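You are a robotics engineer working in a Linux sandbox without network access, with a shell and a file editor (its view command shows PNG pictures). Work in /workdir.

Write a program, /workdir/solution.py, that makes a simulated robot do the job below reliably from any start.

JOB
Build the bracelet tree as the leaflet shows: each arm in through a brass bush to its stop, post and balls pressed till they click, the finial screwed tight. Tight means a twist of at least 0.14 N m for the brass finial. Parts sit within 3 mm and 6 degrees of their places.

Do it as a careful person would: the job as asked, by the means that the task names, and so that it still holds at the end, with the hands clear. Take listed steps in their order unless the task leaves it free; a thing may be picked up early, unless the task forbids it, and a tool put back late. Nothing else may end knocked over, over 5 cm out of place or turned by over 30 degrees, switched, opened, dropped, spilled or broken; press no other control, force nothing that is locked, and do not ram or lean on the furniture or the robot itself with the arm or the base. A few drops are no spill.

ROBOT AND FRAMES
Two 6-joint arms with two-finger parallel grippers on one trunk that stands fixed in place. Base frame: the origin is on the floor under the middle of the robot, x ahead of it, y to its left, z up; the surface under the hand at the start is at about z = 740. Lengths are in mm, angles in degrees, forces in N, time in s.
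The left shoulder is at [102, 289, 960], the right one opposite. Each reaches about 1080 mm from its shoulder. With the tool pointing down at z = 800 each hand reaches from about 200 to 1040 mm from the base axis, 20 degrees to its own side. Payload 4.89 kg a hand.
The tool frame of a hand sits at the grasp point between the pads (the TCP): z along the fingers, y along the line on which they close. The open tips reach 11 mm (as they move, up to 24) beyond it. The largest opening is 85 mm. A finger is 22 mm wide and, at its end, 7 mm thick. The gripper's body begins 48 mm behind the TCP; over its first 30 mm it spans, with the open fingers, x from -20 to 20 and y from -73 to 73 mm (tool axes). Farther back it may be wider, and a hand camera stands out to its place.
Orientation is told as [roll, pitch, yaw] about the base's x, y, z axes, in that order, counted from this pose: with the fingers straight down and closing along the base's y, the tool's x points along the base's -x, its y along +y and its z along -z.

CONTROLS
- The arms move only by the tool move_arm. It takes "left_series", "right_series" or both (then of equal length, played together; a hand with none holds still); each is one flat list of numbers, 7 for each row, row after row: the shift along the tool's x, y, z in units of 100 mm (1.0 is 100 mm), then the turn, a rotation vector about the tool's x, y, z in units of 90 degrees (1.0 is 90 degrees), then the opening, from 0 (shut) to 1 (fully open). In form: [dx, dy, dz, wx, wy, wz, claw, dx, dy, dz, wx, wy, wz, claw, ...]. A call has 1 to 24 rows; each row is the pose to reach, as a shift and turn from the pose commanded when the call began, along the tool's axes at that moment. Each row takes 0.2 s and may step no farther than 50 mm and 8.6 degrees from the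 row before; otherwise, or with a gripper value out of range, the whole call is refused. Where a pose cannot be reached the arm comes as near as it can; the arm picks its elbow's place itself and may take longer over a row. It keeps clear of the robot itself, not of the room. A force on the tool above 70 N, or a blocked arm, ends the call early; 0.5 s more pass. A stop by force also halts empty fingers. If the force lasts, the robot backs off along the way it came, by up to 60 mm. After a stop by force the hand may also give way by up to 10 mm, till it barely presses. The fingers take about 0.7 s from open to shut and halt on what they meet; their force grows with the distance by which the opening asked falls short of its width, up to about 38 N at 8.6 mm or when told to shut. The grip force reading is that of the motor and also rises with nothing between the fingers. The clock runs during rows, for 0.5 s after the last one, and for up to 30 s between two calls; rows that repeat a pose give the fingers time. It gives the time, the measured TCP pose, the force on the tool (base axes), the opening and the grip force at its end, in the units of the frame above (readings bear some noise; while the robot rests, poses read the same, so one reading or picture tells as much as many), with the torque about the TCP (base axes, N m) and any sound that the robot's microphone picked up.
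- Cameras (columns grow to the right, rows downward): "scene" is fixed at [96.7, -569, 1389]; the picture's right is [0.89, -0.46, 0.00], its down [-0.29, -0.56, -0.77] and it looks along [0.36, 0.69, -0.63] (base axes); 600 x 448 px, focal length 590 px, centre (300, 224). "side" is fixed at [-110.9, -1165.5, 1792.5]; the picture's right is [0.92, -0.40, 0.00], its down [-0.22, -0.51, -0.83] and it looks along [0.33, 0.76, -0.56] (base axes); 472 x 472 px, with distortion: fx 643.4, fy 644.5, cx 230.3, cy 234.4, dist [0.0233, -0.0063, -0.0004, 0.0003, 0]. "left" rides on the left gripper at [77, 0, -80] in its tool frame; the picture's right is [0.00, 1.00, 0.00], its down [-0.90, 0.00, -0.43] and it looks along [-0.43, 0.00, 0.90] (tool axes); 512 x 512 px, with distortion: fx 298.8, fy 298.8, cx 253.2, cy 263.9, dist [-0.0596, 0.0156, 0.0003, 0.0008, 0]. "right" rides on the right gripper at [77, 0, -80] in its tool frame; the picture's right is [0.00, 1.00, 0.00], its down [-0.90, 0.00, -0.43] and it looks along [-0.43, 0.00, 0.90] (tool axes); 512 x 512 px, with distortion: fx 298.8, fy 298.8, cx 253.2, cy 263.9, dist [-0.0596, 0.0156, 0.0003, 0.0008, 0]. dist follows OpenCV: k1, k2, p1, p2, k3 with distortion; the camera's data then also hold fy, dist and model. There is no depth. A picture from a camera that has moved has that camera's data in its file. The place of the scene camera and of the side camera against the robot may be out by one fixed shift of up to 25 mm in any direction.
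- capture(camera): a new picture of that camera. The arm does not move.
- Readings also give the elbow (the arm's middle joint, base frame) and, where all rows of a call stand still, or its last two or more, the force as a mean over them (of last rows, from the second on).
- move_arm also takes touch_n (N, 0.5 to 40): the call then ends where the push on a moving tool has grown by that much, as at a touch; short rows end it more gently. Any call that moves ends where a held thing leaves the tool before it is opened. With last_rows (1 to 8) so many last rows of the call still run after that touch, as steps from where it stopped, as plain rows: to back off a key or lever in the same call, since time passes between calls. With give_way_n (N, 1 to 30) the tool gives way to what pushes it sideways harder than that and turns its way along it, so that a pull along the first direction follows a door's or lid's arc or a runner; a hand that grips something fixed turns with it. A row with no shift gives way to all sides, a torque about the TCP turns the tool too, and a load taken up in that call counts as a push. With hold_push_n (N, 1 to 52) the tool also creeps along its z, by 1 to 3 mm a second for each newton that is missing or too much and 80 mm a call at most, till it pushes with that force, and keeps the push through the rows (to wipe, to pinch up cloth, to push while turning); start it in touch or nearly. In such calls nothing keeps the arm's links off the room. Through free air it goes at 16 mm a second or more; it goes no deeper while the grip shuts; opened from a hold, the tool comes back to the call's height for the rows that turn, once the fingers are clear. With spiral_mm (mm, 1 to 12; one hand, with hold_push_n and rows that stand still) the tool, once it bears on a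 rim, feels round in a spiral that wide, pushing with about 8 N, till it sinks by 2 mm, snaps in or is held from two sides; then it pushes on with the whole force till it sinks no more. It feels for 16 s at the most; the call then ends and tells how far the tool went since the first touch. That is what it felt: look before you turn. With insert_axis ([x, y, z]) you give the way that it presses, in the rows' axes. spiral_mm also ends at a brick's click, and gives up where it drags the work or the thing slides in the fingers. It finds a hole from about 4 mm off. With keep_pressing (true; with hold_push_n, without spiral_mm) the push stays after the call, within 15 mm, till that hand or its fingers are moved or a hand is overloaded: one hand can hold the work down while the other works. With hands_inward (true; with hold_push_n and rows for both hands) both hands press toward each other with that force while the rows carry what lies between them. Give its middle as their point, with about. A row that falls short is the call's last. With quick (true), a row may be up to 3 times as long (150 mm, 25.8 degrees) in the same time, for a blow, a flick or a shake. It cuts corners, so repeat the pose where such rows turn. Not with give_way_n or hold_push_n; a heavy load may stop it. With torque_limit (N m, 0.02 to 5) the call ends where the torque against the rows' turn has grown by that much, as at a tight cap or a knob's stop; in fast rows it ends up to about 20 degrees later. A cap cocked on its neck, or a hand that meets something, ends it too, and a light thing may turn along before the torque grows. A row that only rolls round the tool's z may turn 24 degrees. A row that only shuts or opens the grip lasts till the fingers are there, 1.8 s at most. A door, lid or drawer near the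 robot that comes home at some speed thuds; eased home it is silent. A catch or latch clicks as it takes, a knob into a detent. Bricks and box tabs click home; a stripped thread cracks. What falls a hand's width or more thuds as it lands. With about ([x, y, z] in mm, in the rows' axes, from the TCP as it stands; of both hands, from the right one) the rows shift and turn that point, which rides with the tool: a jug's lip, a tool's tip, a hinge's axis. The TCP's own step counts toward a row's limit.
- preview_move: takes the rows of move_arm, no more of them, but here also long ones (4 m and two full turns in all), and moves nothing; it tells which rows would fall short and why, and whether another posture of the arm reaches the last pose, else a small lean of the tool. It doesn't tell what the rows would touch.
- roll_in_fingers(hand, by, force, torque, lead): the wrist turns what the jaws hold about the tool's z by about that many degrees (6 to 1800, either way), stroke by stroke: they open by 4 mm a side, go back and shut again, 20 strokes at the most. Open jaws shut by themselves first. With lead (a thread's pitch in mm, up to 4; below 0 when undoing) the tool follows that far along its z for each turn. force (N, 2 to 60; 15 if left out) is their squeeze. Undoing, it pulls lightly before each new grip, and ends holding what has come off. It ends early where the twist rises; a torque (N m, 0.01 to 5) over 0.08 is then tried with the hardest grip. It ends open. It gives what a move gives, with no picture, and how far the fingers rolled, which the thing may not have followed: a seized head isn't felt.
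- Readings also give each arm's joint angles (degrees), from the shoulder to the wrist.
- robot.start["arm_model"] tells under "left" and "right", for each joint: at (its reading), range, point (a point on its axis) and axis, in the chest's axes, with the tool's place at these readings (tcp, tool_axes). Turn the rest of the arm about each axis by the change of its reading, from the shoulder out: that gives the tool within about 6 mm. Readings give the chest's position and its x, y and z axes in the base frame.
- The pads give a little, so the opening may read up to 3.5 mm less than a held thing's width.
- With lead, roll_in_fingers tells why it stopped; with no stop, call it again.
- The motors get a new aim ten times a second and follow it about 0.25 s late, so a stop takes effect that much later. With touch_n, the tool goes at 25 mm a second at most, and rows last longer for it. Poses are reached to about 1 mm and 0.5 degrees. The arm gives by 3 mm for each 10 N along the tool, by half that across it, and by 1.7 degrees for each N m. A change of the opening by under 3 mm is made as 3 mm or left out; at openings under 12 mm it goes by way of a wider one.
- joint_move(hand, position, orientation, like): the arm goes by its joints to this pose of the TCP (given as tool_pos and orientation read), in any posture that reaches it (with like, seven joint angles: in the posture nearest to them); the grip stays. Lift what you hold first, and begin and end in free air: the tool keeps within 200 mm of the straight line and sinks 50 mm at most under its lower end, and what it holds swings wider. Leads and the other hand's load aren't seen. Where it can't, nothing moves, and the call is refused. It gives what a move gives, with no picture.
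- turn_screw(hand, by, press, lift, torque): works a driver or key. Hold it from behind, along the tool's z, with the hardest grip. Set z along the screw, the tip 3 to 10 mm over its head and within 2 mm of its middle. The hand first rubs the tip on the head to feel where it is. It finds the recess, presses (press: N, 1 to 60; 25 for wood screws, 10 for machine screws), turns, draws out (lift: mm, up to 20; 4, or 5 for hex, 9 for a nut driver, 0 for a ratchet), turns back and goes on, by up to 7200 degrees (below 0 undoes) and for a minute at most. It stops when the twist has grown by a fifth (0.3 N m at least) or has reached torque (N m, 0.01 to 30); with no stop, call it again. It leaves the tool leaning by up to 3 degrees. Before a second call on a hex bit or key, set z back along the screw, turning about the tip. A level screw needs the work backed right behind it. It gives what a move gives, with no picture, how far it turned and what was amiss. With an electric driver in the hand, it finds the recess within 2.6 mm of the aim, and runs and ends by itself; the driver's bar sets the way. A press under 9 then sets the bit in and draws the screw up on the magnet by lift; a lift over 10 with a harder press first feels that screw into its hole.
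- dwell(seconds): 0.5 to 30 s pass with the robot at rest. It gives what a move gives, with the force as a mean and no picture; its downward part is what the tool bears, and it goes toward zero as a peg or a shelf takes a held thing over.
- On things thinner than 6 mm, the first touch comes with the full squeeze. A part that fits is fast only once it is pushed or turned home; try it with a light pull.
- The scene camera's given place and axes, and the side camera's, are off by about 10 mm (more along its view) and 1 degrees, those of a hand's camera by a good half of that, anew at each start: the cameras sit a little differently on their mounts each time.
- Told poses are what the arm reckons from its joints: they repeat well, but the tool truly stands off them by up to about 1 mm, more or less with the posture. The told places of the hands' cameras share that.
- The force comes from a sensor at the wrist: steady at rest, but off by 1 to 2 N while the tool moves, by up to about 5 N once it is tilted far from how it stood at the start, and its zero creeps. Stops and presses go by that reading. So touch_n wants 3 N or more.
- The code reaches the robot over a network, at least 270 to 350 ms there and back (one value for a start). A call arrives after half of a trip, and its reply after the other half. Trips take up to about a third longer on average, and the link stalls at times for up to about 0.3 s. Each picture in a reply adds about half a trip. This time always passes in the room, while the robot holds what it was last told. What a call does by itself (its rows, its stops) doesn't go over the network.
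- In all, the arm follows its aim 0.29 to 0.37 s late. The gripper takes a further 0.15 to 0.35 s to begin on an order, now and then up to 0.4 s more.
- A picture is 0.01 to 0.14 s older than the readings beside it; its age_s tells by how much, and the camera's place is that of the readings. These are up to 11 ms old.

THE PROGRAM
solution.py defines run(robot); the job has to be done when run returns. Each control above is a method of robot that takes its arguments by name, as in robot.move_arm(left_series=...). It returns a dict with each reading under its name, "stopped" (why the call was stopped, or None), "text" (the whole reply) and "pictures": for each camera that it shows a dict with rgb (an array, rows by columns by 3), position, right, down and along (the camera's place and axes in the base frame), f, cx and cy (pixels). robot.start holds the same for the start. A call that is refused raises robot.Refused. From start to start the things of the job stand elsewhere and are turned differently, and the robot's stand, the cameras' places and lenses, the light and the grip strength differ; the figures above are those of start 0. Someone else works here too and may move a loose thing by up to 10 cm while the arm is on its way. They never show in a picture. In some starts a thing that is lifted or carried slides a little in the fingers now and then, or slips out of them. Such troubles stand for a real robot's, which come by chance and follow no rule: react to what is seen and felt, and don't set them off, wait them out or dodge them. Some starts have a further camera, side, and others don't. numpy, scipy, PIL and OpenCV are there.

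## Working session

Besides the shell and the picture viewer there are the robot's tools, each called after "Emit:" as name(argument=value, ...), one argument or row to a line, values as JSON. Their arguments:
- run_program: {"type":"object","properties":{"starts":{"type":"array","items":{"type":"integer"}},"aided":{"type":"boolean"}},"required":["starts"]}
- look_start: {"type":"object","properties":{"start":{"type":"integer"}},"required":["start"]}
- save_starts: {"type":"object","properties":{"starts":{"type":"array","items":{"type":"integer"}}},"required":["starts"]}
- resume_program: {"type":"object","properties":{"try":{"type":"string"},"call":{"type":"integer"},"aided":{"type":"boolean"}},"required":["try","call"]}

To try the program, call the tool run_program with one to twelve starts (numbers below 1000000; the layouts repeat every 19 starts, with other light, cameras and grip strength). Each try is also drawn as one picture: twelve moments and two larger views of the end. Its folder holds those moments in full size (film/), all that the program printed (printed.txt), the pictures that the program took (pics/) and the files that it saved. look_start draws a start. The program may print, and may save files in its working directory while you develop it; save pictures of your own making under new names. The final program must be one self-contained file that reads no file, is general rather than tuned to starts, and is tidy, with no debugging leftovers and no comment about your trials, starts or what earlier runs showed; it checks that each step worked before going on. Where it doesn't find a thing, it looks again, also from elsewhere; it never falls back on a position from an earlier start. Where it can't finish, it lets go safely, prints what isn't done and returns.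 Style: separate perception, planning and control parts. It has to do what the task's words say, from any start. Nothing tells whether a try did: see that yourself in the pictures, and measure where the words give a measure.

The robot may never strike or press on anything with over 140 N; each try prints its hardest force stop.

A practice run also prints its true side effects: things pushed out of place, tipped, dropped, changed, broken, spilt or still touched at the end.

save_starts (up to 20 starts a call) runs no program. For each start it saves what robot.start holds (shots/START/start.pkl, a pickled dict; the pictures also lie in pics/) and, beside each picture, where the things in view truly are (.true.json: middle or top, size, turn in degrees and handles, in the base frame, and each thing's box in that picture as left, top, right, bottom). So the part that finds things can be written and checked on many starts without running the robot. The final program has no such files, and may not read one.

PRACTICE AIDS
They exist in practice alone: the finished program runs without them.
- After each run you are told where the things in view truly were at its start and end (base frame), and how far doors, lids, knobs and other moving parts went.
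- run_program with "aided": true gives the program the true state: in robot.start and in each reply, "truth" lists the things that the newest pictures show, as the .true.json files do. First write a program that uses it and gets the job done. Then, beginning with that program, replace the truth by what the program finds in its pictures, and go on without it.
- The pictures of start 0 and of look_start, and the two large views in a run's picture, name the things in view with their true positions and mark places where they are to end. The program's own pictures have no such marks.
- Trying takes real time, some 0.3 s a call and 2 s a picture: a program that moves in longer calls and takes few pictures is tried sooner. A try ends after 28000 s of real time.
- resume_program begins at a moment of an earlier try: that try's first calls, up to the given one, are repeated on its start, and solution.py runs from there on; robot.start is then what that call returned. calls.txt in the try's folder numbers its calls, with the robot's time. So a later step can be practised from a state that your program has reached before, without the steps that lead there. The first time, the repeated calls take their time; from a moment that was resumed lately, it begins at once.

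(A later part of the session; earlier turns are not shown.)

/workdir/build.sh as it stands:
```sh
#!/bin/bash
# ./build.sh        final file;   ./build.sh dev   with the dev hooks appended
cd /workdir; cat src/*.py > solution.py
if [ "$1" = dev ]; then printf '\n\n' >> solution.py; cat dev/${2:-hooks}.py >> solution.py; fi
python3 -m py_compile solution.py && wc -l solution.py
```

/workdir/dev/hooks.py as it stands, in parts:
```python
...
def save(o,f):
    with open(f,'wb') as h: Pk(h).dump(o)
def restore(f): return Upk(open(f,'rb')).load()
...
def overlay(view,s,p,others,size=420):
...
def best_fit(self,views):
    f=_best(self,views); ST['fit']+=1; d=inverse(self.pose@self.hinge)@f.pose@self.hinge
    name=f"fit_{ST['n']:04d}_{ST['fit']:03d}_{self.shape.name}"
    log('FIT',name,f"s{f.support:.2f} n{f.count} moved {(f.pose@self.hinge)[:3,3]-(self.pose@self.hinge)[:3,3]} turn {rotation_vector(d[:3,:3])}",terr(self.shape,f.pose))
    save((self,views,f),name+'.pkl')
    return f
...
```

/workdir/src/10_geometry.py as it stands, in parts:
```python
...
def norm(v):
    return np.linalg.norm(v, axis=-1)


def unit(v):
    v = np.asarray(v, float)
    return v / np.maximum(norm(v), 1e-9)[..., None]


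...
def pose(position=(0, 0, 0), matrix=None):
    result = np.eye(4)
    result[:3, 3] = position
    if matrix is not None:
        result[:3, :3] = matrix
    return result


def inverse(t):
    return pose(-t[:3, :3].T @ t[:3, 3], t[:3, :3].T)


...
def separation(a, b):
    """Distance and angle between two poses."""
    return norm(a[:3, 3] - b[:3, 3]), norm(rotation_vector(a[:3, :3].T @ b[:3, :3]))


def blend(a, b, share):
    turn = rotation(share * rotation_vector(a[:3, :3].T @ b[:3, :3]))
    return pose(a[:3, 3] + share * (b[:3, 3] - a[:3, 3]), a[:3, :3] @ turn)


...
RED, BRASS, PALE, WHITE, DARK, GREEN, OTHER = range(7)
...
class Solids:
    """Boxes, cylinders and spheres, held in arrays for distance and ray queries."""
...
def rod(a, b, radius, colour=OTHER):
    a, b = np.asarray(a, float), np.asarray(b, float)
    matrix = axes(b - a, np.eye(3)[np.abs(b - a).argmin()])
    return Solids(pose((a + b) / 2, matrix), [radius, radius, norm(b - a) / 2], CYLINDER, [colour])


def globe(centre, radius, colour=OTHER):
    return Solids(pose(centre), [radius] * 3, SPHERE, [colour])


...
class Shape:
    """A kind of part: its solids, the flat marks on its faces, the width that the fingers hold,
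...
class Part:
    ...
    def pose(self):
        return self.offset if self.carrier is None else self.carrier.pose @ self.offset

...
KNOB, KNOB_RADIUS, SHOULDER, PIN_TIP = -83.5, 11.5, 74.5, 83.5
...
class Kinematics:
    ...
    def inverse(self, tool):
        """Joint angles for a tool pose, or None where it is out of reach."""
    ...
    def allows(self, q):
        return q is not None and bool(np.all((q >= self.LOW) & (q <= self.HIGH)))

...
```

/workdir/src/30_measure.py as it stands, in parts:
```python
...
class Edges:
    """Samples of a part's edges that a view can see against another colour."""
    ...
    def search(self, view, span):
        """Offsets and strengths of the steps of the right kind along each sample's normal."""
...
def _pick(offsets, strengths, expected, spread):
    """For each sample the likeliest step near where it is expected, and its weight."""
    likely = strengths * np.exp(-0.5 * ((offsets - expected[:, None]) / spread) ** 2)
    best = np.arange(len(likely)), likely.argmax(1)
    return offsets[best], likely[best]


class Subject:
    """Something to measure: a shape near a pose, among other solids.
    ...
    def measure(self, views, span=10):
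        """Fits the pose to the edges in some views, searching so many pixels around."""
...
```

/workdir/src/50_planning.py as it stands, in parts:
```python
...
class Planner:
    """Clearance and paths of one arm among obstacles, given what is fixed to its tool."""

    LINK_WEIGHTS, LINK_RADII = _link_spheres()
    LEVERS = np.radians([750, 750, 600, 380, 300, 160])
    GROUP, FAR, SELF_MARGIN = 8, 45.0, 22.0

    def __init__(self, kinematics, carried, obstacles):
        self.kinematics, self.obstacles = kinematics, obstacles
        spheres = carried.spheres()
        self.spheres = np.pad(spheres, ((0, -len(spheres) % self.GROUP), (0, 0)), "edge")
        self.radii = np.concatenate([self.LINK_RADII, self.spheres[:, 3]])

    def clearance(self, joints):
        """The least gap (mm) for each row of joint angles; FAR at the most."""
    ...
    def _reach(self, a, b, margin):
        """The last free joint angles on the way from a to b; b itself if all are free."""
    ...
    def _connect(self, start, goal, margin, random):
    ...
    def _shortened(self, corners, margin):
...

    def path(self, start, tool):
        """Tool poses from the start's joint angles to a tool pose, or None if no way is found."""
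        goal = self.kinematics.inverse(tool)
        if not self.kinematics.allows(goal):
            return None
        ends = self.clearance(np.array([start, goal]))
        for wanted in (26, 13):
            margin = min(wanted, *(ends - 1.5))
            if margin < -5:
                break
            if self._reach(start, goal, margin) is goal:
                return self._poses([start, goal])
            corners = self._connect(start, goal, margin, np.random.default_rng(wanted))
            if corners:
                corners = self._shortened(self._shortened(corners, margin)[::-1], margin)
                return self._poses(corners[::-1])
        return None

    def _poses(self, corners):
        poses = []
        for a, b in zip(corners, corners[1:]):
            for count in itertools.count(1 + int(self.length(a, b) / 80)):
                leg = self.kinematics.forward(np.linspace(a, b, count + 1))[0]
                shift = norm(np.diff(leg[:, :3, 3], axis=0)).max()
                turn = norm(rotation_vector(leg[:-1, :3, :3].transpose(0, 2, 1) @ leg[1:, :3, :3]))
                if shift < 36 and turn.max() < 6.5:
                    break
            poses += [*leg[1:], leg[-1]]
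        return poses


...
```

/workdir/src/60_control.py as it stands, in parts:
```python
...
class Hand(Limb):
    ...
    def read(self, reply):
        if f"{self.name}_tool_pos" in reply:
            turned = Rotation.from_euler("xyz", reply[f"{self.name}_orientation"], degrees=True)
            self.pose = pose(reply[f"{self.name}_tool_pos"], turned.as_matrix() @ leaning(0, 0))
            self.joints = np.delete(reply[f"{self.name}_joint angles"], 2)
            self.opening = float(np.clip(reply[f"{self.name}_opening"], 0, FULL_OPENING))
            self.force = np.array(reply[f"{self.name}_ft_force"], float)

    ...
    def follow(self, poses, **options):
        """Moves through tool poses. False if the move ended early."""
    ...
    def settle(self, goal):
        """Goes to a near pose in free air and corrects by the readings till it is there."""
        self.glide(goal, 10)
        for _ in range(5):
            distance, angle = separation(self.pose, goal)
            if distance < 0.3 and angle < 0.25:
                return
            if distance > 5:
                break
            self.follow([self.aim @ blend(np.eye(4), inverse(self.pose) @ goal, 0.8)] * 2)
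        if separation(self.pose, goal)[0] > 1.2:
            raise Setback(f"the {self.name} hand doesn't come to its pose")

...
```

```bash
cd /workdir; cat runs/012_start0/log.txt | head -12; awk '/STEP 1/{p=1} p' runs/012_start4/log.txt | cut -c1-190
```

```text
[0 0s] STEP 0 parts found
[1 2s]     mv {'left_series': 4} [ 610.8  454.4 1119.6] F[ 0.5 -1.2 -0.3] o85.0   
[2 4s]     mv {'left_series': 4} [ 559.4  454.3 1119.4] F[ 1.1 -0.8 -0.3] o85.0   
[3 5s]     mv {'right_series': 3} [ 553.2  -92.5 1120.2] F[-0.2  0.  -0.3] o85.0   
[4 6s]     mv {'right_series': 2} [ 553.3  -92.4 1120.1] F[-0.1 -0.1 -0.1] o85.0   
[5 10s]     mv {'right_series': 12} [ 360.6 -329.7 1170.1] F[0.2 0.  0.3] o85.0   
[5 10s] setback: no free way for the left hand
[6 11s]     mv {'left_series': 2} [ 559.6  454.4 1120.5] F[ 1.   0.1 -1.6] o85.0   
[7 13s]     mv {'left_series': 2} [ 559.6  454.4 1120.4] F[ 0.9  0.1 -1.3] o85.0   
[8 14s]     mv {'right_series': 2} [ 360.3 -329.5 1170. ] F[ 0.2 -0.1  0. ] o85.0   
[9 15s]     mv {'right_series': 2} [ 360.3 -329.5 1170. ] F[0.2 0.3 0.1] o85.0   
[9 15s] setback: no free way for the left hand
[64 130s] STEP 1 post pressed into the foot
[65 147s]     mv {'right_series': 3} [ 526.8   13.8 1066.7] F[-0.6 -2.6  1.7] o58.4   
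[66 152s]     mv {'right_series': 20} [ 445.  -189.3  843.5] F[ 0.6  1.1 -1.3] o58.4   
[67 153s]     mv {'right_series': 2} [ 436.5 -194.2  843.2] F[ 0.5  0.6 -1.5] o58.4   
[68 153s] FIT fit_0068_001_post s1.00 n204 moved [ 0.19 -0.87  0.52] turn [-0.26 -0.01 -0.  ] err [-0.58  0.49 -0.53] yaw -97.0 tilt 90
[69 155s]     mv {'right_series': 3} [ 436.2 -195.3  813.6] F[-0.3  0.9 -0.8] o58.4   
[70 158s]     mv {'right_series': 10, 'touch_n': 7} [ 436.6 -194.4  768.4] F[ 0.1  0.8 -0.8] o58.4   
[71 160s]     mv {'right_series': 2} [ 436.6 -194.4  768.4] F[ 0.2  0.7 -0.9] o58.4   
[72 161s]     mv {'right_series': 2} [ 436.2 -195.5  767.6] F[ 0.3  0.7 -0.7] o58.4   
[73 162s]     mv {'right_series': 2} [ 436.9 -194.7  768.4] F[ 0.1  0.7 -0.7] o58.4   
[74 164s]     mv {'right_series': 2} [ 436.9 -194.7  768.4] F[ 0.1  0.9 -0.9] o58.4   
[75 165s]     mv {'right_series': 2} [ 436.3 -195.4  767.6] F[ 0.   0.5 -1.3] o58.4   
[76 166s]     mv {'right_series': 2} [ 436.4 -195.4  767.6] F[ 0.   0.5 -0.8] o58.4   
[77 168s]     mv {'right_series': 3} [ 436.4 -195.5  767.6] F[0.7 0.4 0.2] o30.0   
[78 170s]     mv {'right_series': 5} [ 436.7 -195.3  783.8] F[ 0.3  0.5 -2.8] o30.0   
[79 172s]     mv {'right_series': 5} [ 436.7 -195.4  843. ] F[ 0.   0.5 -2.9] o30.0   
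[80 177s]     mv {'right_series': 21} [532.7   9.1 915.7] F[-0.2 -0.7 -0.2] o30.0   
[82 184s]     mv {'left_series': 20} [ 600.3  218.3 1012.2] F[-0.5  1.6  0. ] o85.0   
[83 187s]     mv {'left_series': 9} [592.9  41.2 839.7] F[-0.9  3.1 -0.9] o85.0   
[85 193s]     mv {'left_series': 20} [ 726.9  -89.9 1110.7] F[-0.3  0.6  1.3] o85.0   
[86 197s]     mv {'left_series': 17} [ 631.9  -90.1 1016.5] F[0.  0.4 0.1] o85.0   
[87 200s]     mv {'left_series': 9} [585.8 -81.6 984.2] F[ 0.7 -0.2 -0.1] o85.0   
[89 206s]     mv {'left_series': 24} [ 480.8  406.6 1218.5] F[0.5 0.  0.5] o85.0   
[90 210s]     mv {'left_series': 11} [ 330.6  479.5 1169.7] F[0.5 0.3 0.2] o85.0   
[90 210s] FIT fit_0090_002_foot s0.74 n440 moved [ 0.02 -0.67  0.11] turn [ 0.1  -0.17  0.15] err [-1.01 -0.15  0.04] yaw -60.0 tilt 0
[90 210s] FIT fit_0090_003_post s0.83 n384 moved [-1.56 -0.16  0.87] turn [ 0.35  0.15 -0.34] err [-0.07 -0.92  0.69] yaw -150.0 tilt 0
[91 212s]     mv {'right_series': 4} [533.7   8.2 894.7] F[-0.3 -0.7 -0.5] o30.0   
[92 213s]     mv {'right_series': 3} [533.7   8.2 894.8] F[-0.3 -0.9 -0.5] o30.0   
[93 215s]     mv {'right_series': 3} [534.    8.5 893.3] F[-0.3 -0.6 -0.3] o30.0   
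[94 216s]     mv {'right_series': 3} [534.    8.3 890.8] F[-0.1 -0.7 -0.5] o30.0   
[95 218s]     mv {'right_series': 3} [533.3   7.9 889.1] F[ 0.6 -0.7  0.7] o30.0   
[96 219s]     mv {'right_series': 3} [533.6   7.9 886.3] F[ 1.  -0.5 -0.7] o30.0   
[97 221s]     mv {'right_series': 3} [533.8   7.9 885.3] F[ 0.   0.2 -0.4] o30.0   
[98 222s]     mv {'right_series': 3} [533.3   8.2 882.8] F[ 0.7 -0.2  0.1] o30.0   
[99 224s]     mv {'right_series': 3} [533.3   8.2 882.8] F[ 0.8  0.  -0.4] o30.0   
[100 226s]     mv {'right_series': 3} [533.5   7.9 881.5] F[ 0.4  0.1 -0.6] o30.0   
[101 227s]     mv {'right_series': 3} [533.2   8.2 878.8] F[ 1.2  0.1 -0.5] o30.0   
[102 229s]     mv {'right_series': 3} [533.6   8.1 877.4] F[ 0.6  0.2 -0.8] o30.0   
[103 230s]     mv {'right_series': 3} [533.4   8.3 875. ] F[ 1.2  0.2 -0.2] o30.0   
[104 232s]     mv {'right_series': 3} [533.5   8.6 874. ] F[ 0.5 -0.2  3.8] o30.0   
[105 233s]     mv {'right_series': 3} [533.6   8.9 874. ] F[ 0.1 -0.6  6.3] o30.0   
[106 235s]     mv {'right_series': 3} [533.4   8.9 873.8] F[ 0.3 -0.5 11.2] o30.0   
[107 236s]     mv {'right_series': 3} [534.3   8.2 872.5] F[ 1.5 -3.3 14.2] o30.0  snap 
[108 238s]     mv {'right_series': 3} [534.3   8.2 872.6] F[ 0.   0.2 -2.4] o30.0   
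[109 240s]     mv {'right_series': 3} [534.2   8.3 873.4] F[-0.1 -0.8  0.8] o57.8   
[110 242s]     mv {'right_series': 6} [505.1  57.7 912.5] F[ 0.  -0.9  0.5] o57.8   
[110 242s] STEP 2 collar on the post
[111 248s]     mv {'right_series': 24} [ 496.3 -434.1 1181.3] F[ 0.6  0.8 -0.9] o57.8   
[112 252s]     mv {'right_series': 14} [ 330.1 -560.2 1169.8] F[ 0.1 -0.2 -0.1] o57.8   
[113 254s]     mv {'left_series': 3} [ 330.3  479.6 1169.6] F[0.2 0.4 0. ] o66.3   
[114 259s]     mv {'left_series': 19} [ 426.8  284.1 1008.7] F[ 0.1  1.1 -0.8] o66.3   
[115 263s]     mv {'left_series': 15} [301.1  96.  840.8] F[-0.2  2.1 -1.9] o66.3   
[116 263s] FIT fit_0116_004_collar s0.97 n187 moved [-0.39 -0.9  -1.26] turn [-0.   -0.   -0.45] err [-1.13  0.53 -0.78] yaw -96.0 tilt 0
[117 265s]     mv {'left_series': 3} [300.6  94.6 809.8] F[-0.4  1.9 -1.7] o66.3   
[118 268s]     mv {'left_series': 10, 'touch_n': 7} [301.2  94.4 764.6] F[ 0.   2.3 -1.6] o66.3   
[119 269s]     mv {'left_series': 2} [301.2  94.4 764.7] F[ 0.2  1.8 -1.4] o66.3   
[120 271s]     mv {'left_series': 2} [300.3  94.7 764.7] F[ 0.3  1.9 -1.6] o66.3   
[121 272s]     mv {'left_series': 2} [301.2  94.5 764.6] F[-0.4  1.8 -1.7] o66.3   
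[122 273s]     mv {'left_series': 2} [300.7  95.9 764.7] F[ 0.1  2.1 -2.2] o66.3   
[123 275s]     mv {'left_series': 2} [301.   94.5 764.8] F[-0.2  2.2 -2.1] o66.3   
[124 276s]     mv {'left_series': 2} [301.   94.4 764.9] F[ 0.1  2.4 -2. ] o66.3   
[125 278s]     mv {'left_series': 3} [301.   94.5 764.9] F[-0.2  2.3 -2.2] o45.9   
[126 280s]     mv {'left_series': 5} [300.6  94.7 780.8] F[-0.1  2.4 -3.9] o45.9   
[127 282s]     mv {'left_series': 5} [300.7  94.4 839.6] F[ 0.1  2.3 -3.9] o45.9   
[128 287s]     mv {'left_series': 19} [ 546.3   -0.2 1074.8] F[-0.4  3.  -2.4] o45.9   
[130 290s]     mv {'right_series': 3} [ 330.2 -560.4 1169.7] F[-0.1 -0.2 -0.6] o85.0   
[131 296s]     mv {'right_series': 22} [ 505.2  -62.5 1090.5] F[-0.6 -4.4  1.3] o85.0   
[133 301s]     mv {'right_series': 17} [ 498.3  -43.7 1097.4] F[-0.2 -3.8  1.4] o85.0   
[134 303s]     mv {'right_series': 6} [ 495.   -39.1 1103.2] F[ 0.  -3.5  1. ] o85.0   
[136 309s]     mv {'right_series': 23} [ 330.  -560.3 1169.7] F[ 0.1 -0.5  0. ] o85.0   
[136 309s] FIT fit_0136_005_post s0.90 n557 moved [1.23 0.38 0.43] turn [0.25 0.12 0.31] err [-0.34  0.54  0.44] yaw -150.0 tilt 0
[136 309s] FIT fit_0136_006_collar s0.84 n310 moved [1.9  0.35 1.07] turn [-0.27  0.43  0.31] err [0.64 0.13 0.28] yaw -60.0 tilt 0
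[137 311s]     mv {'left_series': 4} [ 546.2   -0.1 1053.2] F[-0.8  2.9 -2.5] o45.9   
[138 312s]     mv {'left_series': 2} [ 546.1   -0.1 1053. ] F[-0.6  3.1 -1.9] o45.9   
[139 314s]     mv {'left_series': 2} [ 546.1   -0.1 1053.6] F[-0.6  3.2 -2.1] o45.9   
[140 315s]     mv {'left_series': 2} [ 546.1   -0.2 1053.5] F[-0.7  2.6 -2.3] o45.9   
[141 316s]     mv {'left_series': 2} [ 546.    -0.3 1053.3] F[-0.8  3.  -2.3] o45.9   
[142 318s]     mv {'left_series': 2} [ 546.    -0.4 1054.1] F[-1.   2.7 -2.1] o45.9   
[143 319s]     mv {'left_series': 3} [ 546.    -0.4 1054.1] F[-1.1  2.6 -2.3] o45.9   
[144 321s]     mv {'left_series': 3} [ 546.1   -0.4 1051.8] F[-1.2  2.8 -2.3] o45.9   
[145 322s]     mv {'left_series': 3} [ 546.     0.3 1049.8] F[-1.   2.7 -2.5] o45.9   
[146 324s]     mv {'left_series': 3} [ 545.7   -0.  1047.8] F[-0.5  2.8 -2.5] o45.9   
[147 325s]     mv {'left_series': 3} [ 546.3   -1.  1045.5] F[-1.4  3.9 -2.1] o45.9   
[148 327s]     mv {'left_series': 3} [ 545.6   -0.1 1044.1] F[-0.6  2.7 -2.1] o45.9   
[149 328s]     mv {'left_series': 3} [ 545.6    0.  1041.4] F[-0.8  2.8 -2. ] o45.9   
[150 330s]     mv {'left_series': 3} [ 546.5   -0.4 1040.1] F[-0.7  3.1 -1.9] o45.9   
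[151 336s]     mv {'left_series': 24, 'touch_n': 6} [545.9  -0.6 922.5] F[-0.6  2.9 -2.2] o45.9   
[152 341s]     mv {'left_series': 24, 'touch_n': 6} [545.4  -0.  804.5] F[-0.8  2.2 -2.2] o45.9   
[153 343s]     mv {'left_series': 2, 'touch_n': 6} [545.7  -0.3 799.9] F[-0.7  2.5 -2. ] o45.9   
[154 344s]     mv {'left_series': 3} [545.8  -0.3 799.9] F[-0.6  2.8 -1.8] o45.9   
[155 346s]     mv {'left_series': 3} [545.7  -0.2 798.6] F[-0.9  3.1 -2. ] o45.9   
[156 347s]     mv {'left_series': 3} [545.8  -0.3 796.3] F[-0.6  2.8 -1.8] o45.9   
[157 349s]     mv {'left_series': 3} [545.4  -0.4 795.3] F[-0.6  2.8 -2.1] o45.9   
[158 350s]     mv {'left_series': 3} [545.8   0.1 795.3] F[-1.9  3.   2.8] o45.9   
[159 352s]     mv {'left_series': 2} [545.8   0.1 795.3] F[-0.7  3.  -0.6] o45.9   
[160 354s]     mv {'left_series': 3} [545.8   0.1 795.3] F[-0.7  2.5 -0.7] o66.0   
[161 356s]     mv {'left_series': 6} [588.4  24.7 844.5] F[-1.   2.6 -1.3] o66.0   
```

```bash
cd /workdir; python3 - <<'EOF'
s=open('src/50_planning.py').read()
a=s.index('    def path(self, start, tool):'); b=s.index('    def _poses(self, corners):')
s=s[:a]+'''    def _way_clear(self, joints, random):
        """Corners of a short way from these joint angles out to where there is room."""
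        corners = [joints]
        for _ in range(4):
            gap = self.clearance(corners[-1][None])[0]
            if gap > self.ROOM:
                break
            aims = corners[-1] + 36 * unit(random.normal(size=(60, 6))) / self.LEVERS
            aims = np.clip(aims, self.kinematics.LOW, self.kinematics.HIGH)
            gaps = np.array([self.clearance(q) for q in np.linspace(corners[-1], aims, 4)[1:]])
            gains = (gaps[-1] - gap) * (gaps.min(0) > gap - 0.5)
            if gains.max() < 2:
                break
            corners.append(aims[gains.argmax()])
        return corners

    def path(self, start, tool):
        """Tool poses from the start's joint angles to a tool pose, or None if no way is found."""
        goal, random = self.kinematics.inverse(tool), np.random.default_rng(0)
        if not self.kinematics.allows(goal):
            return None
        ends = self.clearance(np.array([start, goal]))
        if ends[1] < 0:
            return None
        if self._reach(start, goal, np.clip(ends.min() - 1.5, 5, self.ROOM)) is goal:
            return self._poses([start, goal])
        out, back = self._way_clear(start, random), self._way_clear(goal, random)
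        ends = self.clearance(np.array([out[-1], back[-1]]))
        for wanted in (self.ROOM, self.ROOM / 2):
            margin = max(min(wanted, ends.min() - 1.5), 2)
            corners = [out[-1], back[-1]]
            if self._reach(*corners, margin) is not back[-1]:
                corners = self._connect(*corners, margin, random)
            if corners:
                corners = self._shortened(self._shortened(corners, margin)[::-1], margin)
                return self._poses(out[:-1] + corners[::-1] + back[-2::-1])
        return None

'''+s[b:]
s=s.replace("GROUP, FAR, SELF_MARGIN = 8, 45.0, 22.0","GROUP, FAR, ROOM, SELF_MARGIN = 8, 45.0, 26.0, 22.0")
open('src/50_planning.py','w').write(s)
s=open('src/60_control.py').read()
s=s.replace('''        for _ in range(5):
            distance, angle = separation(self.pose, goal)
            if distance < 0.3 and angle < 0.25:
                return
            if distance > 5:
                break
            self.follow([self.aim @ blend(np.eye(4), inverse(self.pose) @ goal, 0.8)] * 2)
        if separation(self.pose, goal)[0] > 1.2:''','''        for tolerance in (0.35, 0.4, 0.5, 0.6, 0.7):
            distance, angle = separation(self.pose, goal)
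            if max(distance, angle) < tolerance or distance > 5:
                break
            self.follow([self.aim @ blend(np.eye(4), inverse(self.pose) @ goal, 0.6)] * 2)
        if separation(self.pose, goal)[0] > 2:''')
open('src/60_control.py','w').write(s)
EOF
ls runs/012_start4/*.pkl; echo /workdir/runs/012_start4/ck_03_161.pkl > resume.txt; echo 9 > stop.txt; ./build.sh dev
```

```text
runs/012_start4/ck_00_0.pkl
runs/012_start4/ck_01_64.pkl
runs/012_start4/ck_02_110.pkl
runs/012_start4/ck_03_161.pkl
runs/012_start4/fit_0068_001_post.pkl
runs/012_start4/fit_0090_002_foot.pkl
runs/012_start4/fit_0090_003_post.pkl
runs/012_start4/fit_0116_004_collar.pkl
runs/012_start4/fit_0136_005_post.pkl
runs/012_start4/fit_0136_006_collar.pkl
2166 solution.py
```

Emit:
resume_program(
  try="012_start4",
  call=161,
  aided=true,
)

```text
start 4: the program ran to its end; ended at 934 s after 246 calls; force stops 0; side effects: none; picture: runs/013_start4/film.png
truly, at the start (base frame, mm): weighted tree foot middle [541.0, -3.0, 755.0], turned -60.0 degrees; square collar middle [295.0, 95.0, 748.0], turned -96.0 degrees; cross arm middle [477.0, 316.0, 765.0], turned -64.0 degrees; cross arm middle [495.0, 278.0, 765.0], turned -64.0 degrees; cross arm middle [513.0, 240.0, 765.0], turned -64.0 degrees; cross arm middle [531.0, 203.0, 765.0], turned -64.0 degrees; cross arm middle [550.0, 165.0, 765.0], turned -64.0 degrees; tree post middle [457.0, -198.0, 755.0], turned -97.0 degrees; end ball middle [441.0, -360.0, 758.0], turned -64.0 degrees; end ball middle [467.0, -414.0, 758.0], turned -64.0 degrees; end ball middle [499.0, -331.0, 758.0], turned -64.0 degrees; end ball middle [525.0, -385.0, 758.0], turned -64.0 degrees; end ball middle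 [557.0, -302.0, 758.0], turned -64.0 degrees; brass finial middle [584.0, -356.0, 765.0], turned -64.0 degrees; knob board middle [512.0, -358.0, 747.0], turned -64.0 degrees; leaflet middle [789.0, 91.0, 873.0], turned -81.0 degrees
truly, at the end (base frame, mm): weighted tree foot middle [539.0, -1.0, 755.0], turned -94.0 degrees; square collar middle [540.0, -1.0, 778.0], turned -94.0 degrees; cross arm middle [546.0, -2.0, 840.0], turned 86.0 degrees; cross arm middle [546.0, -2.0, 920.0], turned 85.0 degrees; cross arm middle [546.0, -2.0, 1000.0], turned 86.0 degrees; cross arm middle [540.0, 5.0, 880.0], turned 175.0 degrees; cross arm middle [550.0, 165.0, 765.0], turned -64.0 degrees; tree post middle [539.0, -1.0, 893.0], turned 176.0 degrees; end ball middle [441.0, -360.0, 758.0], turned -64.0 degrees; end ball middle [467.0, -414.0, 758.0], turned -64.0 degrees; end ball middle [499.0, -331.0, 758.0], turned -64.0 degrees; end ball middle [525.0, -385.0, 758.0], turned -64.0 degrees; end ball middle [557.0, -302.0, 758.0], turned -64.0 degrees; brass finial middle [584.0, -356.0, 765.0], turned -64.0 degrees; arm rest board middle [519.0, 244.0, 752.0], turned -64.0 degrees; leaflet middle [789.0, 91.0, 873.0], turned -81.0 degrees
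[407] setback: the arm can't be grasped where it lies
[407] setback: the arm can't be grasped where it lies
[407] setback: the arm can't be grasped where it lies
[407] setback: the arm can't be grasped where it lies
[407] setback: the arm can't be grasped where it lies
[407] FAILED at 7 arm 5 in its bush
calls 407 sim 933.4 real 727 cpu 29
```

```bash
cd /workdir; awk '/STEP 4/{exit} 1' runs/013_start4/log.txt | cut -c1-170; grep -E "FIT|STEP" runs/013_start4/log.txt | tail -n +7 | cut -c1-170
```

```text
[161 0s] STEP 3 arm 1 in its bush
[162 362s]     mv {'left_series': 22} [ 443.3  432.9 1291.9] F[ 0.3 -0.1  1.3] o66.0   
[163 365s]     mv {'left_series': 11} [ 330.4  479.7 1169.3] F[0.6 0.  0.3] o66.0   
[164 367s]     mv {'right_series': 3} [ 330.3 -560.4 1169.9] F[-0.2 -0.2 -0.1] o52.5   
[165 373s]     mv {'right_series': 24} [ 560.4  -68.2 1117.7] F[-0.2 -0.6 -0.5] o52.5   
[166 374s]     mv {'right_series': 3} [ 541.    -2.9 1101.9] F[-0.6 -0.6  0.1] o52.5   
[167 374s] FIT fit_0167_001_post s0.75 n112 moved [-0.21  0.31 -0.49] turn [ 0.01 -0.04 -0.1 ] err [ 0.04  0.56 -0.49] yaw -150.0 tilt 0
[168 377s]     mv {'right_series': 3} [ 540.3   -2.7 1061.6] F[-0.6 -0.2 -0.2] o52.5   
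[169 379s]     mv {'right_series': 8, 'touch_n': 6} [ 540.9   -2.5 1027.3] F[-0.5 -0.4  0. ] o52.5   
[170 380s]     mv {'right_series': 2} [ 540.8   -2.5 1027.2] F[-0.4 -0.4 -0.1] o52.5   
[171 382s]     mv {'right_series': 2} [ 540.9   -2.5 1027.2] F[-0.6 -0.3 -0.1] o52.5   
[172 383s]     mv {'right_series': 2} [ 540.6   -2.6 1026. ] F[-0.7 -0.5 -0.2] o52.5   
[173 384s]     mv {'right_series': 2} [ 540.6   -2.6 1026. ] F[-0.7 -0.4 -0.2] o52.5   
[174 386s]     mv {'right_series': 2} [ 541.7   -3.  1026.9] F[-0.5 -0.4 -0.4] o52.5   
[175 387s]     mv {'right_series': 2} [ 540.7   -2.5 1027. ] F[-0.2 -0.8 -0.4] o52.5   
[176 389s]     mv {'right_series': 3} [ 540.8   -2.5 1027. ] F[-0.1 -0.6 -0.2] o30.0   
[177 395s]     mv {'right_series': 24} [ 540.9   -2.1 1027.1] F[-0.9 -0.6  0.1] o30.0   
[178 396s]     mv {'right_series': 2} [ 540.9   -2.2 1027.1] F[-0.7 -0.6 -2.7] o30.0   
[179 398s]     mv {'right_series': 3} [ 540.9   -2.1 1027.9] F[-0.6 -0.8 -0.1] o52.5   
[180 400s]     mv {'right_series': 6} [ 540.7   -2.4 1102.8] F[-0.3 -0.3 -0.8] o52.5   
[181 406s]     mv {'right_series': 24} [ 361.2 -548.4 1174.6] F[-0.2 -0.1 -0.2] o52.5   
[182 408s]     mv {'right_series': 3} [ 330.3 -560.  1169.6] F[-0.4 -0.3 -0.3] o52.5   
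[183 410s]     mv {'left_series': 3} [ 330.5  479.7 1169.4] F[-0.1  0.5  0.9] o29.0   
[184 414s]     mv {'left_series': 15} [451.  304.7 853.2] F[-0.2  0.6  0.8] o29.0   
[185 414s] FIT fit_0185_002_arm s0.83 n192 moved [ 0.76  0.16 -1.09] turn [-1.1   0.08  0.  ] err [-0.34  0.28 -2.02] yaw -64.0 tilt 90
[186 416s]     mv {'left_series': 3} [451.6 304.4 821.8] F[0.1 0.1 0.8] o29.0   
[187 419s]     mv {'left_series': 10, 'touch_n': 7} [452.3 304.4 777.5] F[-0.3  0.6  1. ] o29.0   
[188 420s]     mv {'left_series': 2} [452.3 304.4 777.5] F[-0.1  0.5  0.8] o29.0   
[189 422s]     mv {'left_series': 3} [452.1 304.3 776.2] F[-0.1  0.3  0.9] o13.5   
[190 424s]     mv {'left_series': 5} [451.9 304.3 793. ] F[-0.5  0.3 -0.4] o13.5   
[191 426s]     mv {'left_series': 5} [451.7 304.6 852.6] F[ 0.   0.4 -0.3] o13.5   
[192 431s]     mv {'left_series': 17} [548.1 167.6 853.9] F[-0.3  0.6  0. ] o13.5   
[193 432s]     mv {'left_series': 3} [555.7 147.7 852.2] F[-0.2  0.1  0.1] o13.5   
[195 435s]     mv {'right_series': 3} [ 330.5 -560.1 1169.6] F[-0.9 -0.6 -0.4] o85.0   
[196 443s]     mv {'right_series': 24} [ 654.2 -143.4 1086.3] F[-0.3 -0.7 -0.2] o85.0   
[197 446s]     mv {'right_series': 11} [601.1  20.3 905.4] F[ 0.1  0.5 -1. ] o85.0   
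[199 456s]     mv {'right_series': 24} [ 584.3  -63.8 1203.5] F[-0.6 -2.3 -0.1] o85.0   
[200 463s]     mv {'right_series': 24} [127.6  25.6 963.5] F[-0.6  1.2 -1. ] o85.0   
[201 468s]     mv {'right_series': 21} [487.2  41.2 905.6] F[-1.1 -2.8  0.8] o85.0   
[203 475s]     mv {'right_series': 24} [ 511.6 -360.2 1133.5] F[-1.3 -0.7  0.1] o85.0   
[204 479s]     mv {'right_series': 15} [ 330.5 -560.4 1169.9] F[-0.8 -0.5 -0.8] o85.0   
[204 479s] FIT fit_0204_003_post s0.97 n498 moved [-1.07 -0.08  0.12] turn [-0.07 -0.09 -0.45] err [-1.25  0.92  0.1 ] yaw -96.0 tilt 0
[204 479s] FIT fit_0204_004_arm s0.73 n273 moved [-1.19  2.75  2.56] turn [-0.53 -0.27 -0.  ] err [-0.99  2.35  0.33] yaw 174.0 tilt 89
[205 481s]     mv {'left_series': 3} [554.5 130.3 851. ] F[0.3 0.9 0.1] o13.5   
[206 482s]     mv {'left_series': 2} [554.5 130.7 852. ] F[0.2 0.8 0. ] o13.5   
[207 484s]     mv {'left_series': 2} [554.3 129.4 851.9] F[ 0.2  0.7 -0.2] o13.5   
[208 485s]     mv {'left_series': 2} [555.2 130.  851.6] F[0.  0.1 0. ] o13.5   
[209 487s]     mv {'left_series': 3} [555.  129.8 851.6] F[0.1 0.  0.1] o13.5   
[210 488s]     mv {'left_series': 3} [554.8 126.7 851.4] F[-0.1  0.7  0. ] o13.5   
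[211 490s]     mv {'left_series': 3} [554.  124.9 851.2] F[-0.2  0.8 -0.1] o13.5   
[212 491s]     mv {'left_series': 3} [554.1 122.5 851.3] F[-0.1  0.5  0.3] o13.5   
[213 493s]     mv {'left_series': 3} [553.9 119.7 852.1] F[ 0.   0.6 -0.2] o13.5   
[214 494s]     mv {'left_series': 3} [553.8 117.4 851. ] F[0.1 0.5 0.2] o13.5   
[215 496s]     mv {'left_series': 3} [553.6 114.3 851.7] F[-0.6  0.3  0.3] o13.5   
[216 498s]     mv {'left_series': 3} [552.7 112.1 851.5] F[ 0.1  0.5 -0.1] o13.5   
[217 499s]     mv {'left_series': 3} [553.1 110.1 851.6] F[0.  0.5 0.1] o13.5   
[218 503s]     mv {'left_series': 14, 'touch_n': 5} [548.   72.9 851.2] F[1.1 0.3 0.5] o13.5   
[219 505s]     mv {'left_series': 3} [548.   72.9 851.2] F[0.1 0.2 0.6] o29.0   
[220 507s]     mv {'left_series': 4} [549.1  80.3 889.5] F[ 0.2  0.3 -0.1] o29.0   
[221 508s]     mv {'left_series': 4} [553.  122.2 895.8] F[0.  0.1 0.4] o29.0   
[222 511s]     mv {'left_series': 3} [552.9 121.9 896.8] F[ 0.3 -0.1  0.3] o0.0   
[223 514s]     mv {'left_series': 12} [557.7 173.7 839.2] F[-0.8  1.8  0.7] o0.0   
[224 520s]     mv {'left_series': 22, 'touch_n': 4} [551.3 111.8 839.3] F[-0.7  1.9  0.7] o0.0   
[225 521s]     mv {'left_series': 3} [551.4 111.9 839.4] F[-0.7  1.8  0.9] o0.0   
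[226 523s]     mv {'left_series': 3} [551.1 110.9 839.2] F[-0.5  1.8  0.7] o0.0   
[227 524s]     mv {'left_series': 3} [551.5 109.5 839.2] F[-0.7  1.7  0.9] o0.0   
[228 526s]     mv {'left_series': 3} [551.1 108.6 839.1] F[-0.7  1.4  0.7] o0.0   
[229 527s]     mv {'left_series': 3} [551.  107.8 839.1] F[-0.4  1.4  0.9] o0.0   
[230 529s]     mv {'left_series': 3} [550.4 106.9 840.3] F[-0.4  1.7  0.5] o0.0   
[231 530s]     mv {'left_series': 3} [551.3 106.4 839.1] F[-0.6  1.3  0.7] o0.0   
[232 532s]     mv {'left_series': 3} [550.8 104.9 839.1] F[-0.5  2.1  0.5] o0.0   
[233 533s]     mv {'left_series': 3} [550.6 104.8 839. ] F[0.1 4.1 0.7] o0.0   
[234 535s]     mv {'left_series': 4} [554.6 142.4 839.5] F[-0.6  0.9  1. ] o0.0   
[238 543s] FIT fit_0238_005_arm s0.94 n192 moved [ 0.93  0.04 -0.95] turn [-0.93  0.28  0.  ] err [-0.    0.28 -1.85] yaw -64.0 tilt 90
[259 600s] FIT fit_0259_006_post s0.92 n745 moved [ 0.05 -0.11  0.17] turn [-0.06 -0.05  0.03] err [-1.09  0.91  0.16] yaw -96.0 tilt 0
[259 600s] FIT fit_0259_007_arm s0.71 n269 moved [-0.57  2.33  3.21] turn [-0.73 -0.02 -0.  ] err [-1.11  2.52  0.62] yaw 174.0 tilt 89
[287 653s] STEP 5 arm 3 in its bush
[291 662s] FIT fit_0291_008_arm s0.92 n192 moved [ 0.86  0.11 -1.88] turn [ 0.08  0.01 -0.  ] err [ 0.34  0.78 -1.94] yaw -64.0 tilt 90
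[308 707s] FIT fit_0308_009_post s0.92 n530 moved [ 0.28 -0.16 -0.08] turn [-0.09  0.02  0.04] err [-0.67  0.68 -0.08] yaw -96.0 tilt 0
[308 707s] FIT fit_0308_010_arm s0.78 n288 moved [-0.89  2.13  2.65] turn [-0.49 -0.21 -0.  ] err [-0.9   2.63 -0.38] yaw 174.0 tilt 90
[339 764s] STEP 6 arm 4 in its bush
[344 779s] FIT fit_0344_011_post s0.77 n96 moved [ 0.89  0.98 -0.41] turn [ 0.02 -0.02 -0.16] err [ 0.01  1.77 -0.41] yaw -96.0 tilt 0
[359 819s] FIT fit_0359_012_arm s0.96 n193 moved [-0.17  0.63  4.54] turn [-0.26  0.16  0.  ] err [ 0.08 -0.1  -2.15] yaw -64.0 tilt 90
[377 878s] FIT fit_0377_013_post s0.91 n586 moved [-1.83  0.47 -0.22] turn [ 0.1  -0.03 -0.02] err [-0.23  0.1  -0.25] yaw 176.0 tilt 0
[377 878s] FIT fit_0377_014_arm s0.74 n217 moved [-1.17  2.72  2.6 ] turn [-0.47 -0.41 -0.  ] err [-0.75  2.59  0.32] yaw 175.0 tilt 89
[407 933s] STEP 7 arm 5 in its bush
```

View /workdir/runs/013_start4/film.png

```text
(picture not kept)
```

```bash
cd /workdir; cat > dev/lib.py <<'EOF'
import glob,os,sys
os.chdir('/workdir/v')
for _f in sorted(glob.glob('/workdir/src/*.py'))+['/workdir/dev/hooks.py']: exec(compile(open(_f).read(),_f,'exec'))
os.chdir('/workdir'); Subject.best_fit=_best
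def sheet(ims,out='v/a.png',W=1500):
    x=y=h=0;P=[]
    for i in ims:
        if x+i.width>W: x=0;y+=h;h=0
        P.append((x,y));x+=i.width;h=max(h,i.height)
    S=Image.new('RGB',(W,y+h))
    for i,p in zip(ims,P): S.paste(i,p)
    S.save(out)
def bias(shape,at,views,others=Solids()):
    B={}
    for v in views:
        e=Edges(shape,at,v,others)
        if not len(e.points): continue
        o,w=_pick(*e.search(v,4),np.zeros(len(e.points)),2.0)
        for i,oo,ww,g in zip(e.index,o,w,norm(e.gradient)):
            B.setdefault(int(i),[]).append(oo/g if ww>.3 else np.nan)
    return {i:(len(b),round(float(np.mean(np.isfinite(b))),2),round(float(np.nanmedian(b)),2),round(float(np.nanstd(b)),2)) for i,b in sorted(B.items()) if np.isfinite(b).any()}
EOF
cat > dev/show.py <<'EOF'
exec(open('/workdir/dev/lib.py').read())
ims=[]; refit='-r' in sys.argv; size=int(os.environ.get('S',480))
for a in sys.argv[1:]:
  for f in sorted(glob.glob('runs/'+a+'*.pkl')):
    s,V,fit=restore(f)
    if refit: fit=s.best_fit(V)
    print(f,round(fit.support,2),fit.count,fit.pose[:3,3],bias(s.shape,fit.pose,V,s.others))
    ims+=[overlay(v,s.shape,fit.pose,s.others,size) for v in V]
sheet(ims)
EOF
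S=720 python3 dev/show.py 013_start4/fit_0204_004 013_start4/fit_0238
```

```text
runs/013_start4/fit_0204_004_arm.pkl 0.73 273 [551.34 116.88 841.4 ] {0: (24, 0.17, -0.34, 0.41), 1: (183, 0.92, -0.04, 0.32), 2: (28, 1.0, 0.01, 0.19), 3: (37, 0.43, 0.16, 0.57)}
runs/013_start4/fit_0238_005_arm.pkl 0.94 192 [500.85 281.11 763.08] {0: (29, 1.0, 0.05, 0.12), 1: (116, 0.94, -0.19, 0.42), 2: (13, 1.0, 0.12, 0.26), 3: (34, 0.94, -0.06, 0.29)}
```

View /workdir/v/a.png

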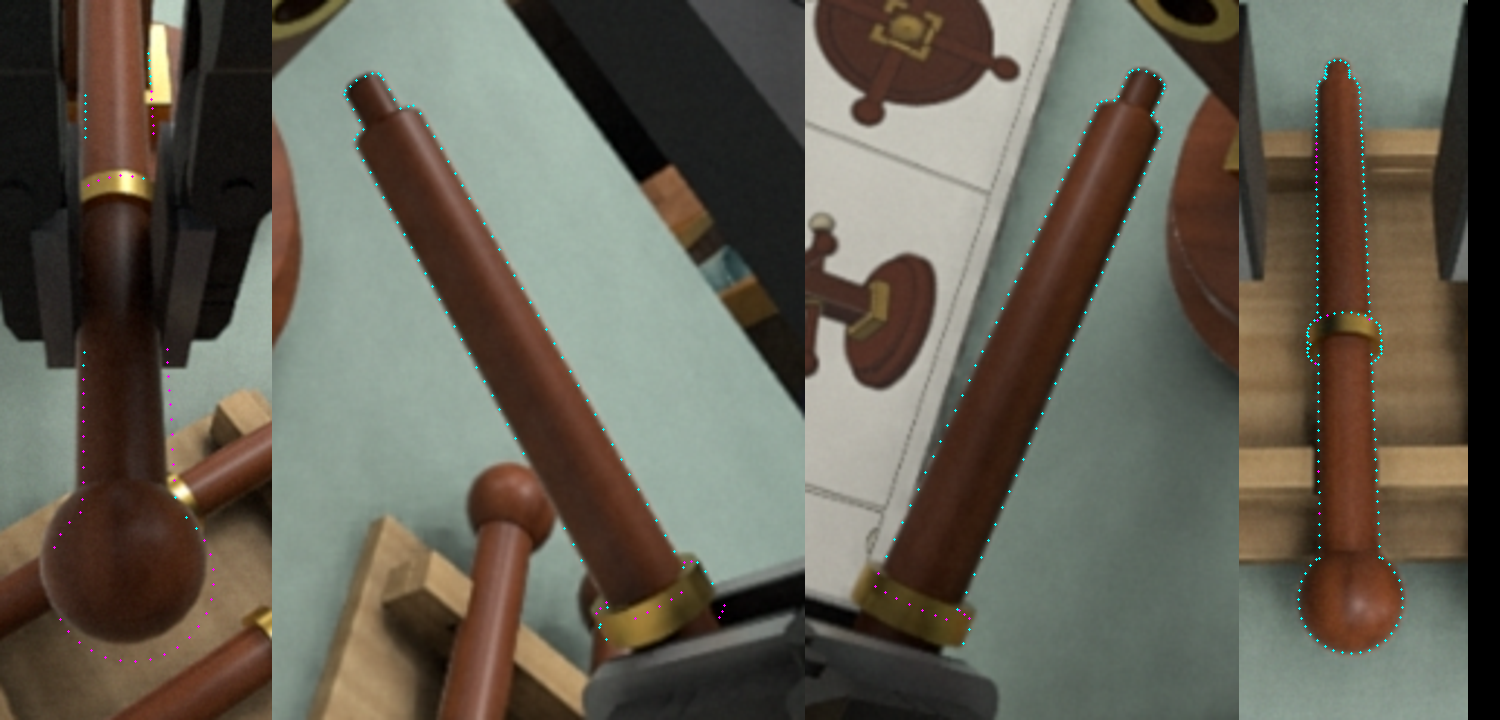

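```bash
cd /workdir; grep -h -A12 '"cross arm"' shots/0/pics/000_scene.true.json | tr -d ' \n' | cut -c1-400; echo; cat > dev/m1.py <<'EOF'
exec(open('/workdir/dev/lib.py').read())
def mk(k,r0,r1,sh,tip):
    return Shape("arm", globe(k * Z, KNOB_RADIUS, RED) + rod(k * Z, (sh - 1) * Z, 6.85, RED)+ rod((sh - 1) * Z, (tip - 0.7) * Z, 3.9, RED)+ rod(r0 * Z, r1 * Z, 9.5, BRASS), width=14)
F=[restore(f) for f in sorted(glob.glob('runs/013_start4/fit*_arm.pkl'))]
for dims in [(-83.5,-21,-15,74.5,83.5),(-83.5,-21,-15,73,82),(-83.5,-21,-15,72,81),(-83,-21,-15,72,81),(-82.5,-20,-15,72,81),(-83,-20,-15,72,81),(-83,-20,-15,71,80),(-82,-20,-15,72,81),(-81.5,-20,-15,72,81)]:
    sh=mk(*dims); out=[]
    for s,V,fit in F:
        s.shape=sh; s.focus=1000; f=s.best_fit(V); out.append(f"{f.support:.2f}"+(f" z{f.pose[2,3]:.1f}" if len(V)==1 else ''))
    print(dims,out)
EOF
python3 dev/m1.py
```

```text
{"time_s":0.0,"things":[{"name":"weightedtreefoot","centre":[568.0,107.0,755.0],"size":[140.0,140.0,30.0],"yaw":10.0,"tilt":0,"foot_top_z":[740.0,770.0],"box":[330,188,412,247]},{"name":"squarecollar","centre":[387.0,165.0,748.0],"size":[46.0,46.0,16.0],"yaw":-68.0,"tilt":0,"foot_top_z":[740.0,756.0],"box":[242,214,280,245]},{"name":"crossarm","centre":[381.0,460.0,765.0],"size":[23.0,23.0,177.0],

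(-83.5, -21, -15, 74.5, 83.5) ['0.83 z762.9', '0.75', '0.94 z763.1', '0.76', '0.92 z763.0', '0.87', '0.96 z762.8', '0.80']
(-83.5, -21, -15, 73, 82) ['0.84 z763.2', '0.86', '0.94 z763.5', '0.84', '0.91 z763.4', '0.91', '0.96 z763.2', '0.85']
(-83.5, -21, -15, 72, 81) ['0.85 z763.5', '0.85', '0.94 z763.8', '0.82', '0.91 z763.7', '0.89', '0.96 z763.4', '0.84']
(-83, -21, -15, 72, 81) ['0.85 z764.2', '0.91', '0.95 z764.4', '0.82', '0.92 z764.3', '0.91', '0.96 z764.1', '0.88']
(-82.5, -20, -15, 72, 81) ['0.86 z764.7', '0.89', '0.95 z764.9', '0.89', '0.92 z764.8', '0.91', '0.97 z764.6', '0.91']
(-83, -20, -15, 72, 81) ['0.85 z764.0', '0.89', '0.94 z764.2', '0.91', '0.91 z764.1', '0.92', '0.97 z763.9', '0.89']
(-83, -20, -15, 71, 80) ['0.85 z764.3', '0.85', '0.94 z764.4', '0.86', '0.91 z764.3', '0.90', '0.96 z764.1', '0.85']
(-82, -20, -15, 72, 81) ['0.87 z765.4', '0.87', '0.94 z765.6', '0.89', '0.91 z765.4', '0.92', '0.97 z765.2', '0.91']
(-81.5, -20, -15, 72, 81) ['0.87 z766.0', '0.85', '0.92 z766.2', '0.87', '0.90 z765.9', '0.89', '0.95 z765.8', '0.89']
```

```bash
cd /workdir; cat > dev/m2.py <<'EOF'
exec(open('/workdir/dev/lib.py').read())
def mk(k,r0,sh,tip,kr,sr,pr,rr):
    return Shape("arm", globe(k * Z, kr, RED) + rod(k * Z, sh * Z, sr, RED)+ rod(sh * Z, tip * Z, pr, RED)+ rod(r0 * Z, -15 * Z, rr, BRASS), width=14)
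F=[restore(f) for f in sorted(glob.glob('runs/013_start4/fit*_arm.pkl'))]
def score(d):
    sh=mk(*d); tot=0
    for s,V,fit in F:
        s.shape=sh; s.focus=1000; s.pose=fit.pose; f=s.measure(V,6); B={}
        for v in V:
            e=Edges(sh,f.pose,v,s.others)
            if len(e.points):
                o,w=_pick(*e.search(v,2),np.zeros(len(e.points)),0.8)
                for i,ww in zip(e.index,w): B.setdefault(i,[]).append(ww)
        tot+=np.mean([np.mean(b) for b in B.values()])
    return tot/len(F)
d=np.array([-82.5,-20,71.5,81,11.5,6.85,3.9,9.5]); best=score(d)
for step in (0.8,0.4,0.2):
  for i in range(8):
    for sg in (1,-1):
        while True:
            e=d.copy(); e[i]+=sg*step*(1 if i<4 else 0.4); sc=score(e)
            if sc>best: d,best=e,sc
            else: break
  print(d,best)
EOF
time python3 dev/m2.py
```

```text
[-82.5  -20.    70.7   81.    11.5    6.85   3.9    9.5 ] 0.7439394300166677
[-82.5  -20.    70.7   81.    11.66   6.85   3.9    9.5 ] 0.7470464977324014
[-82.7  -20.2   70.9   81.2   11.58   6.85   3.9    9.42] 0.7586134558891267
real	0m25.851s
user	0m25.971s
sys	0m0.072s
```

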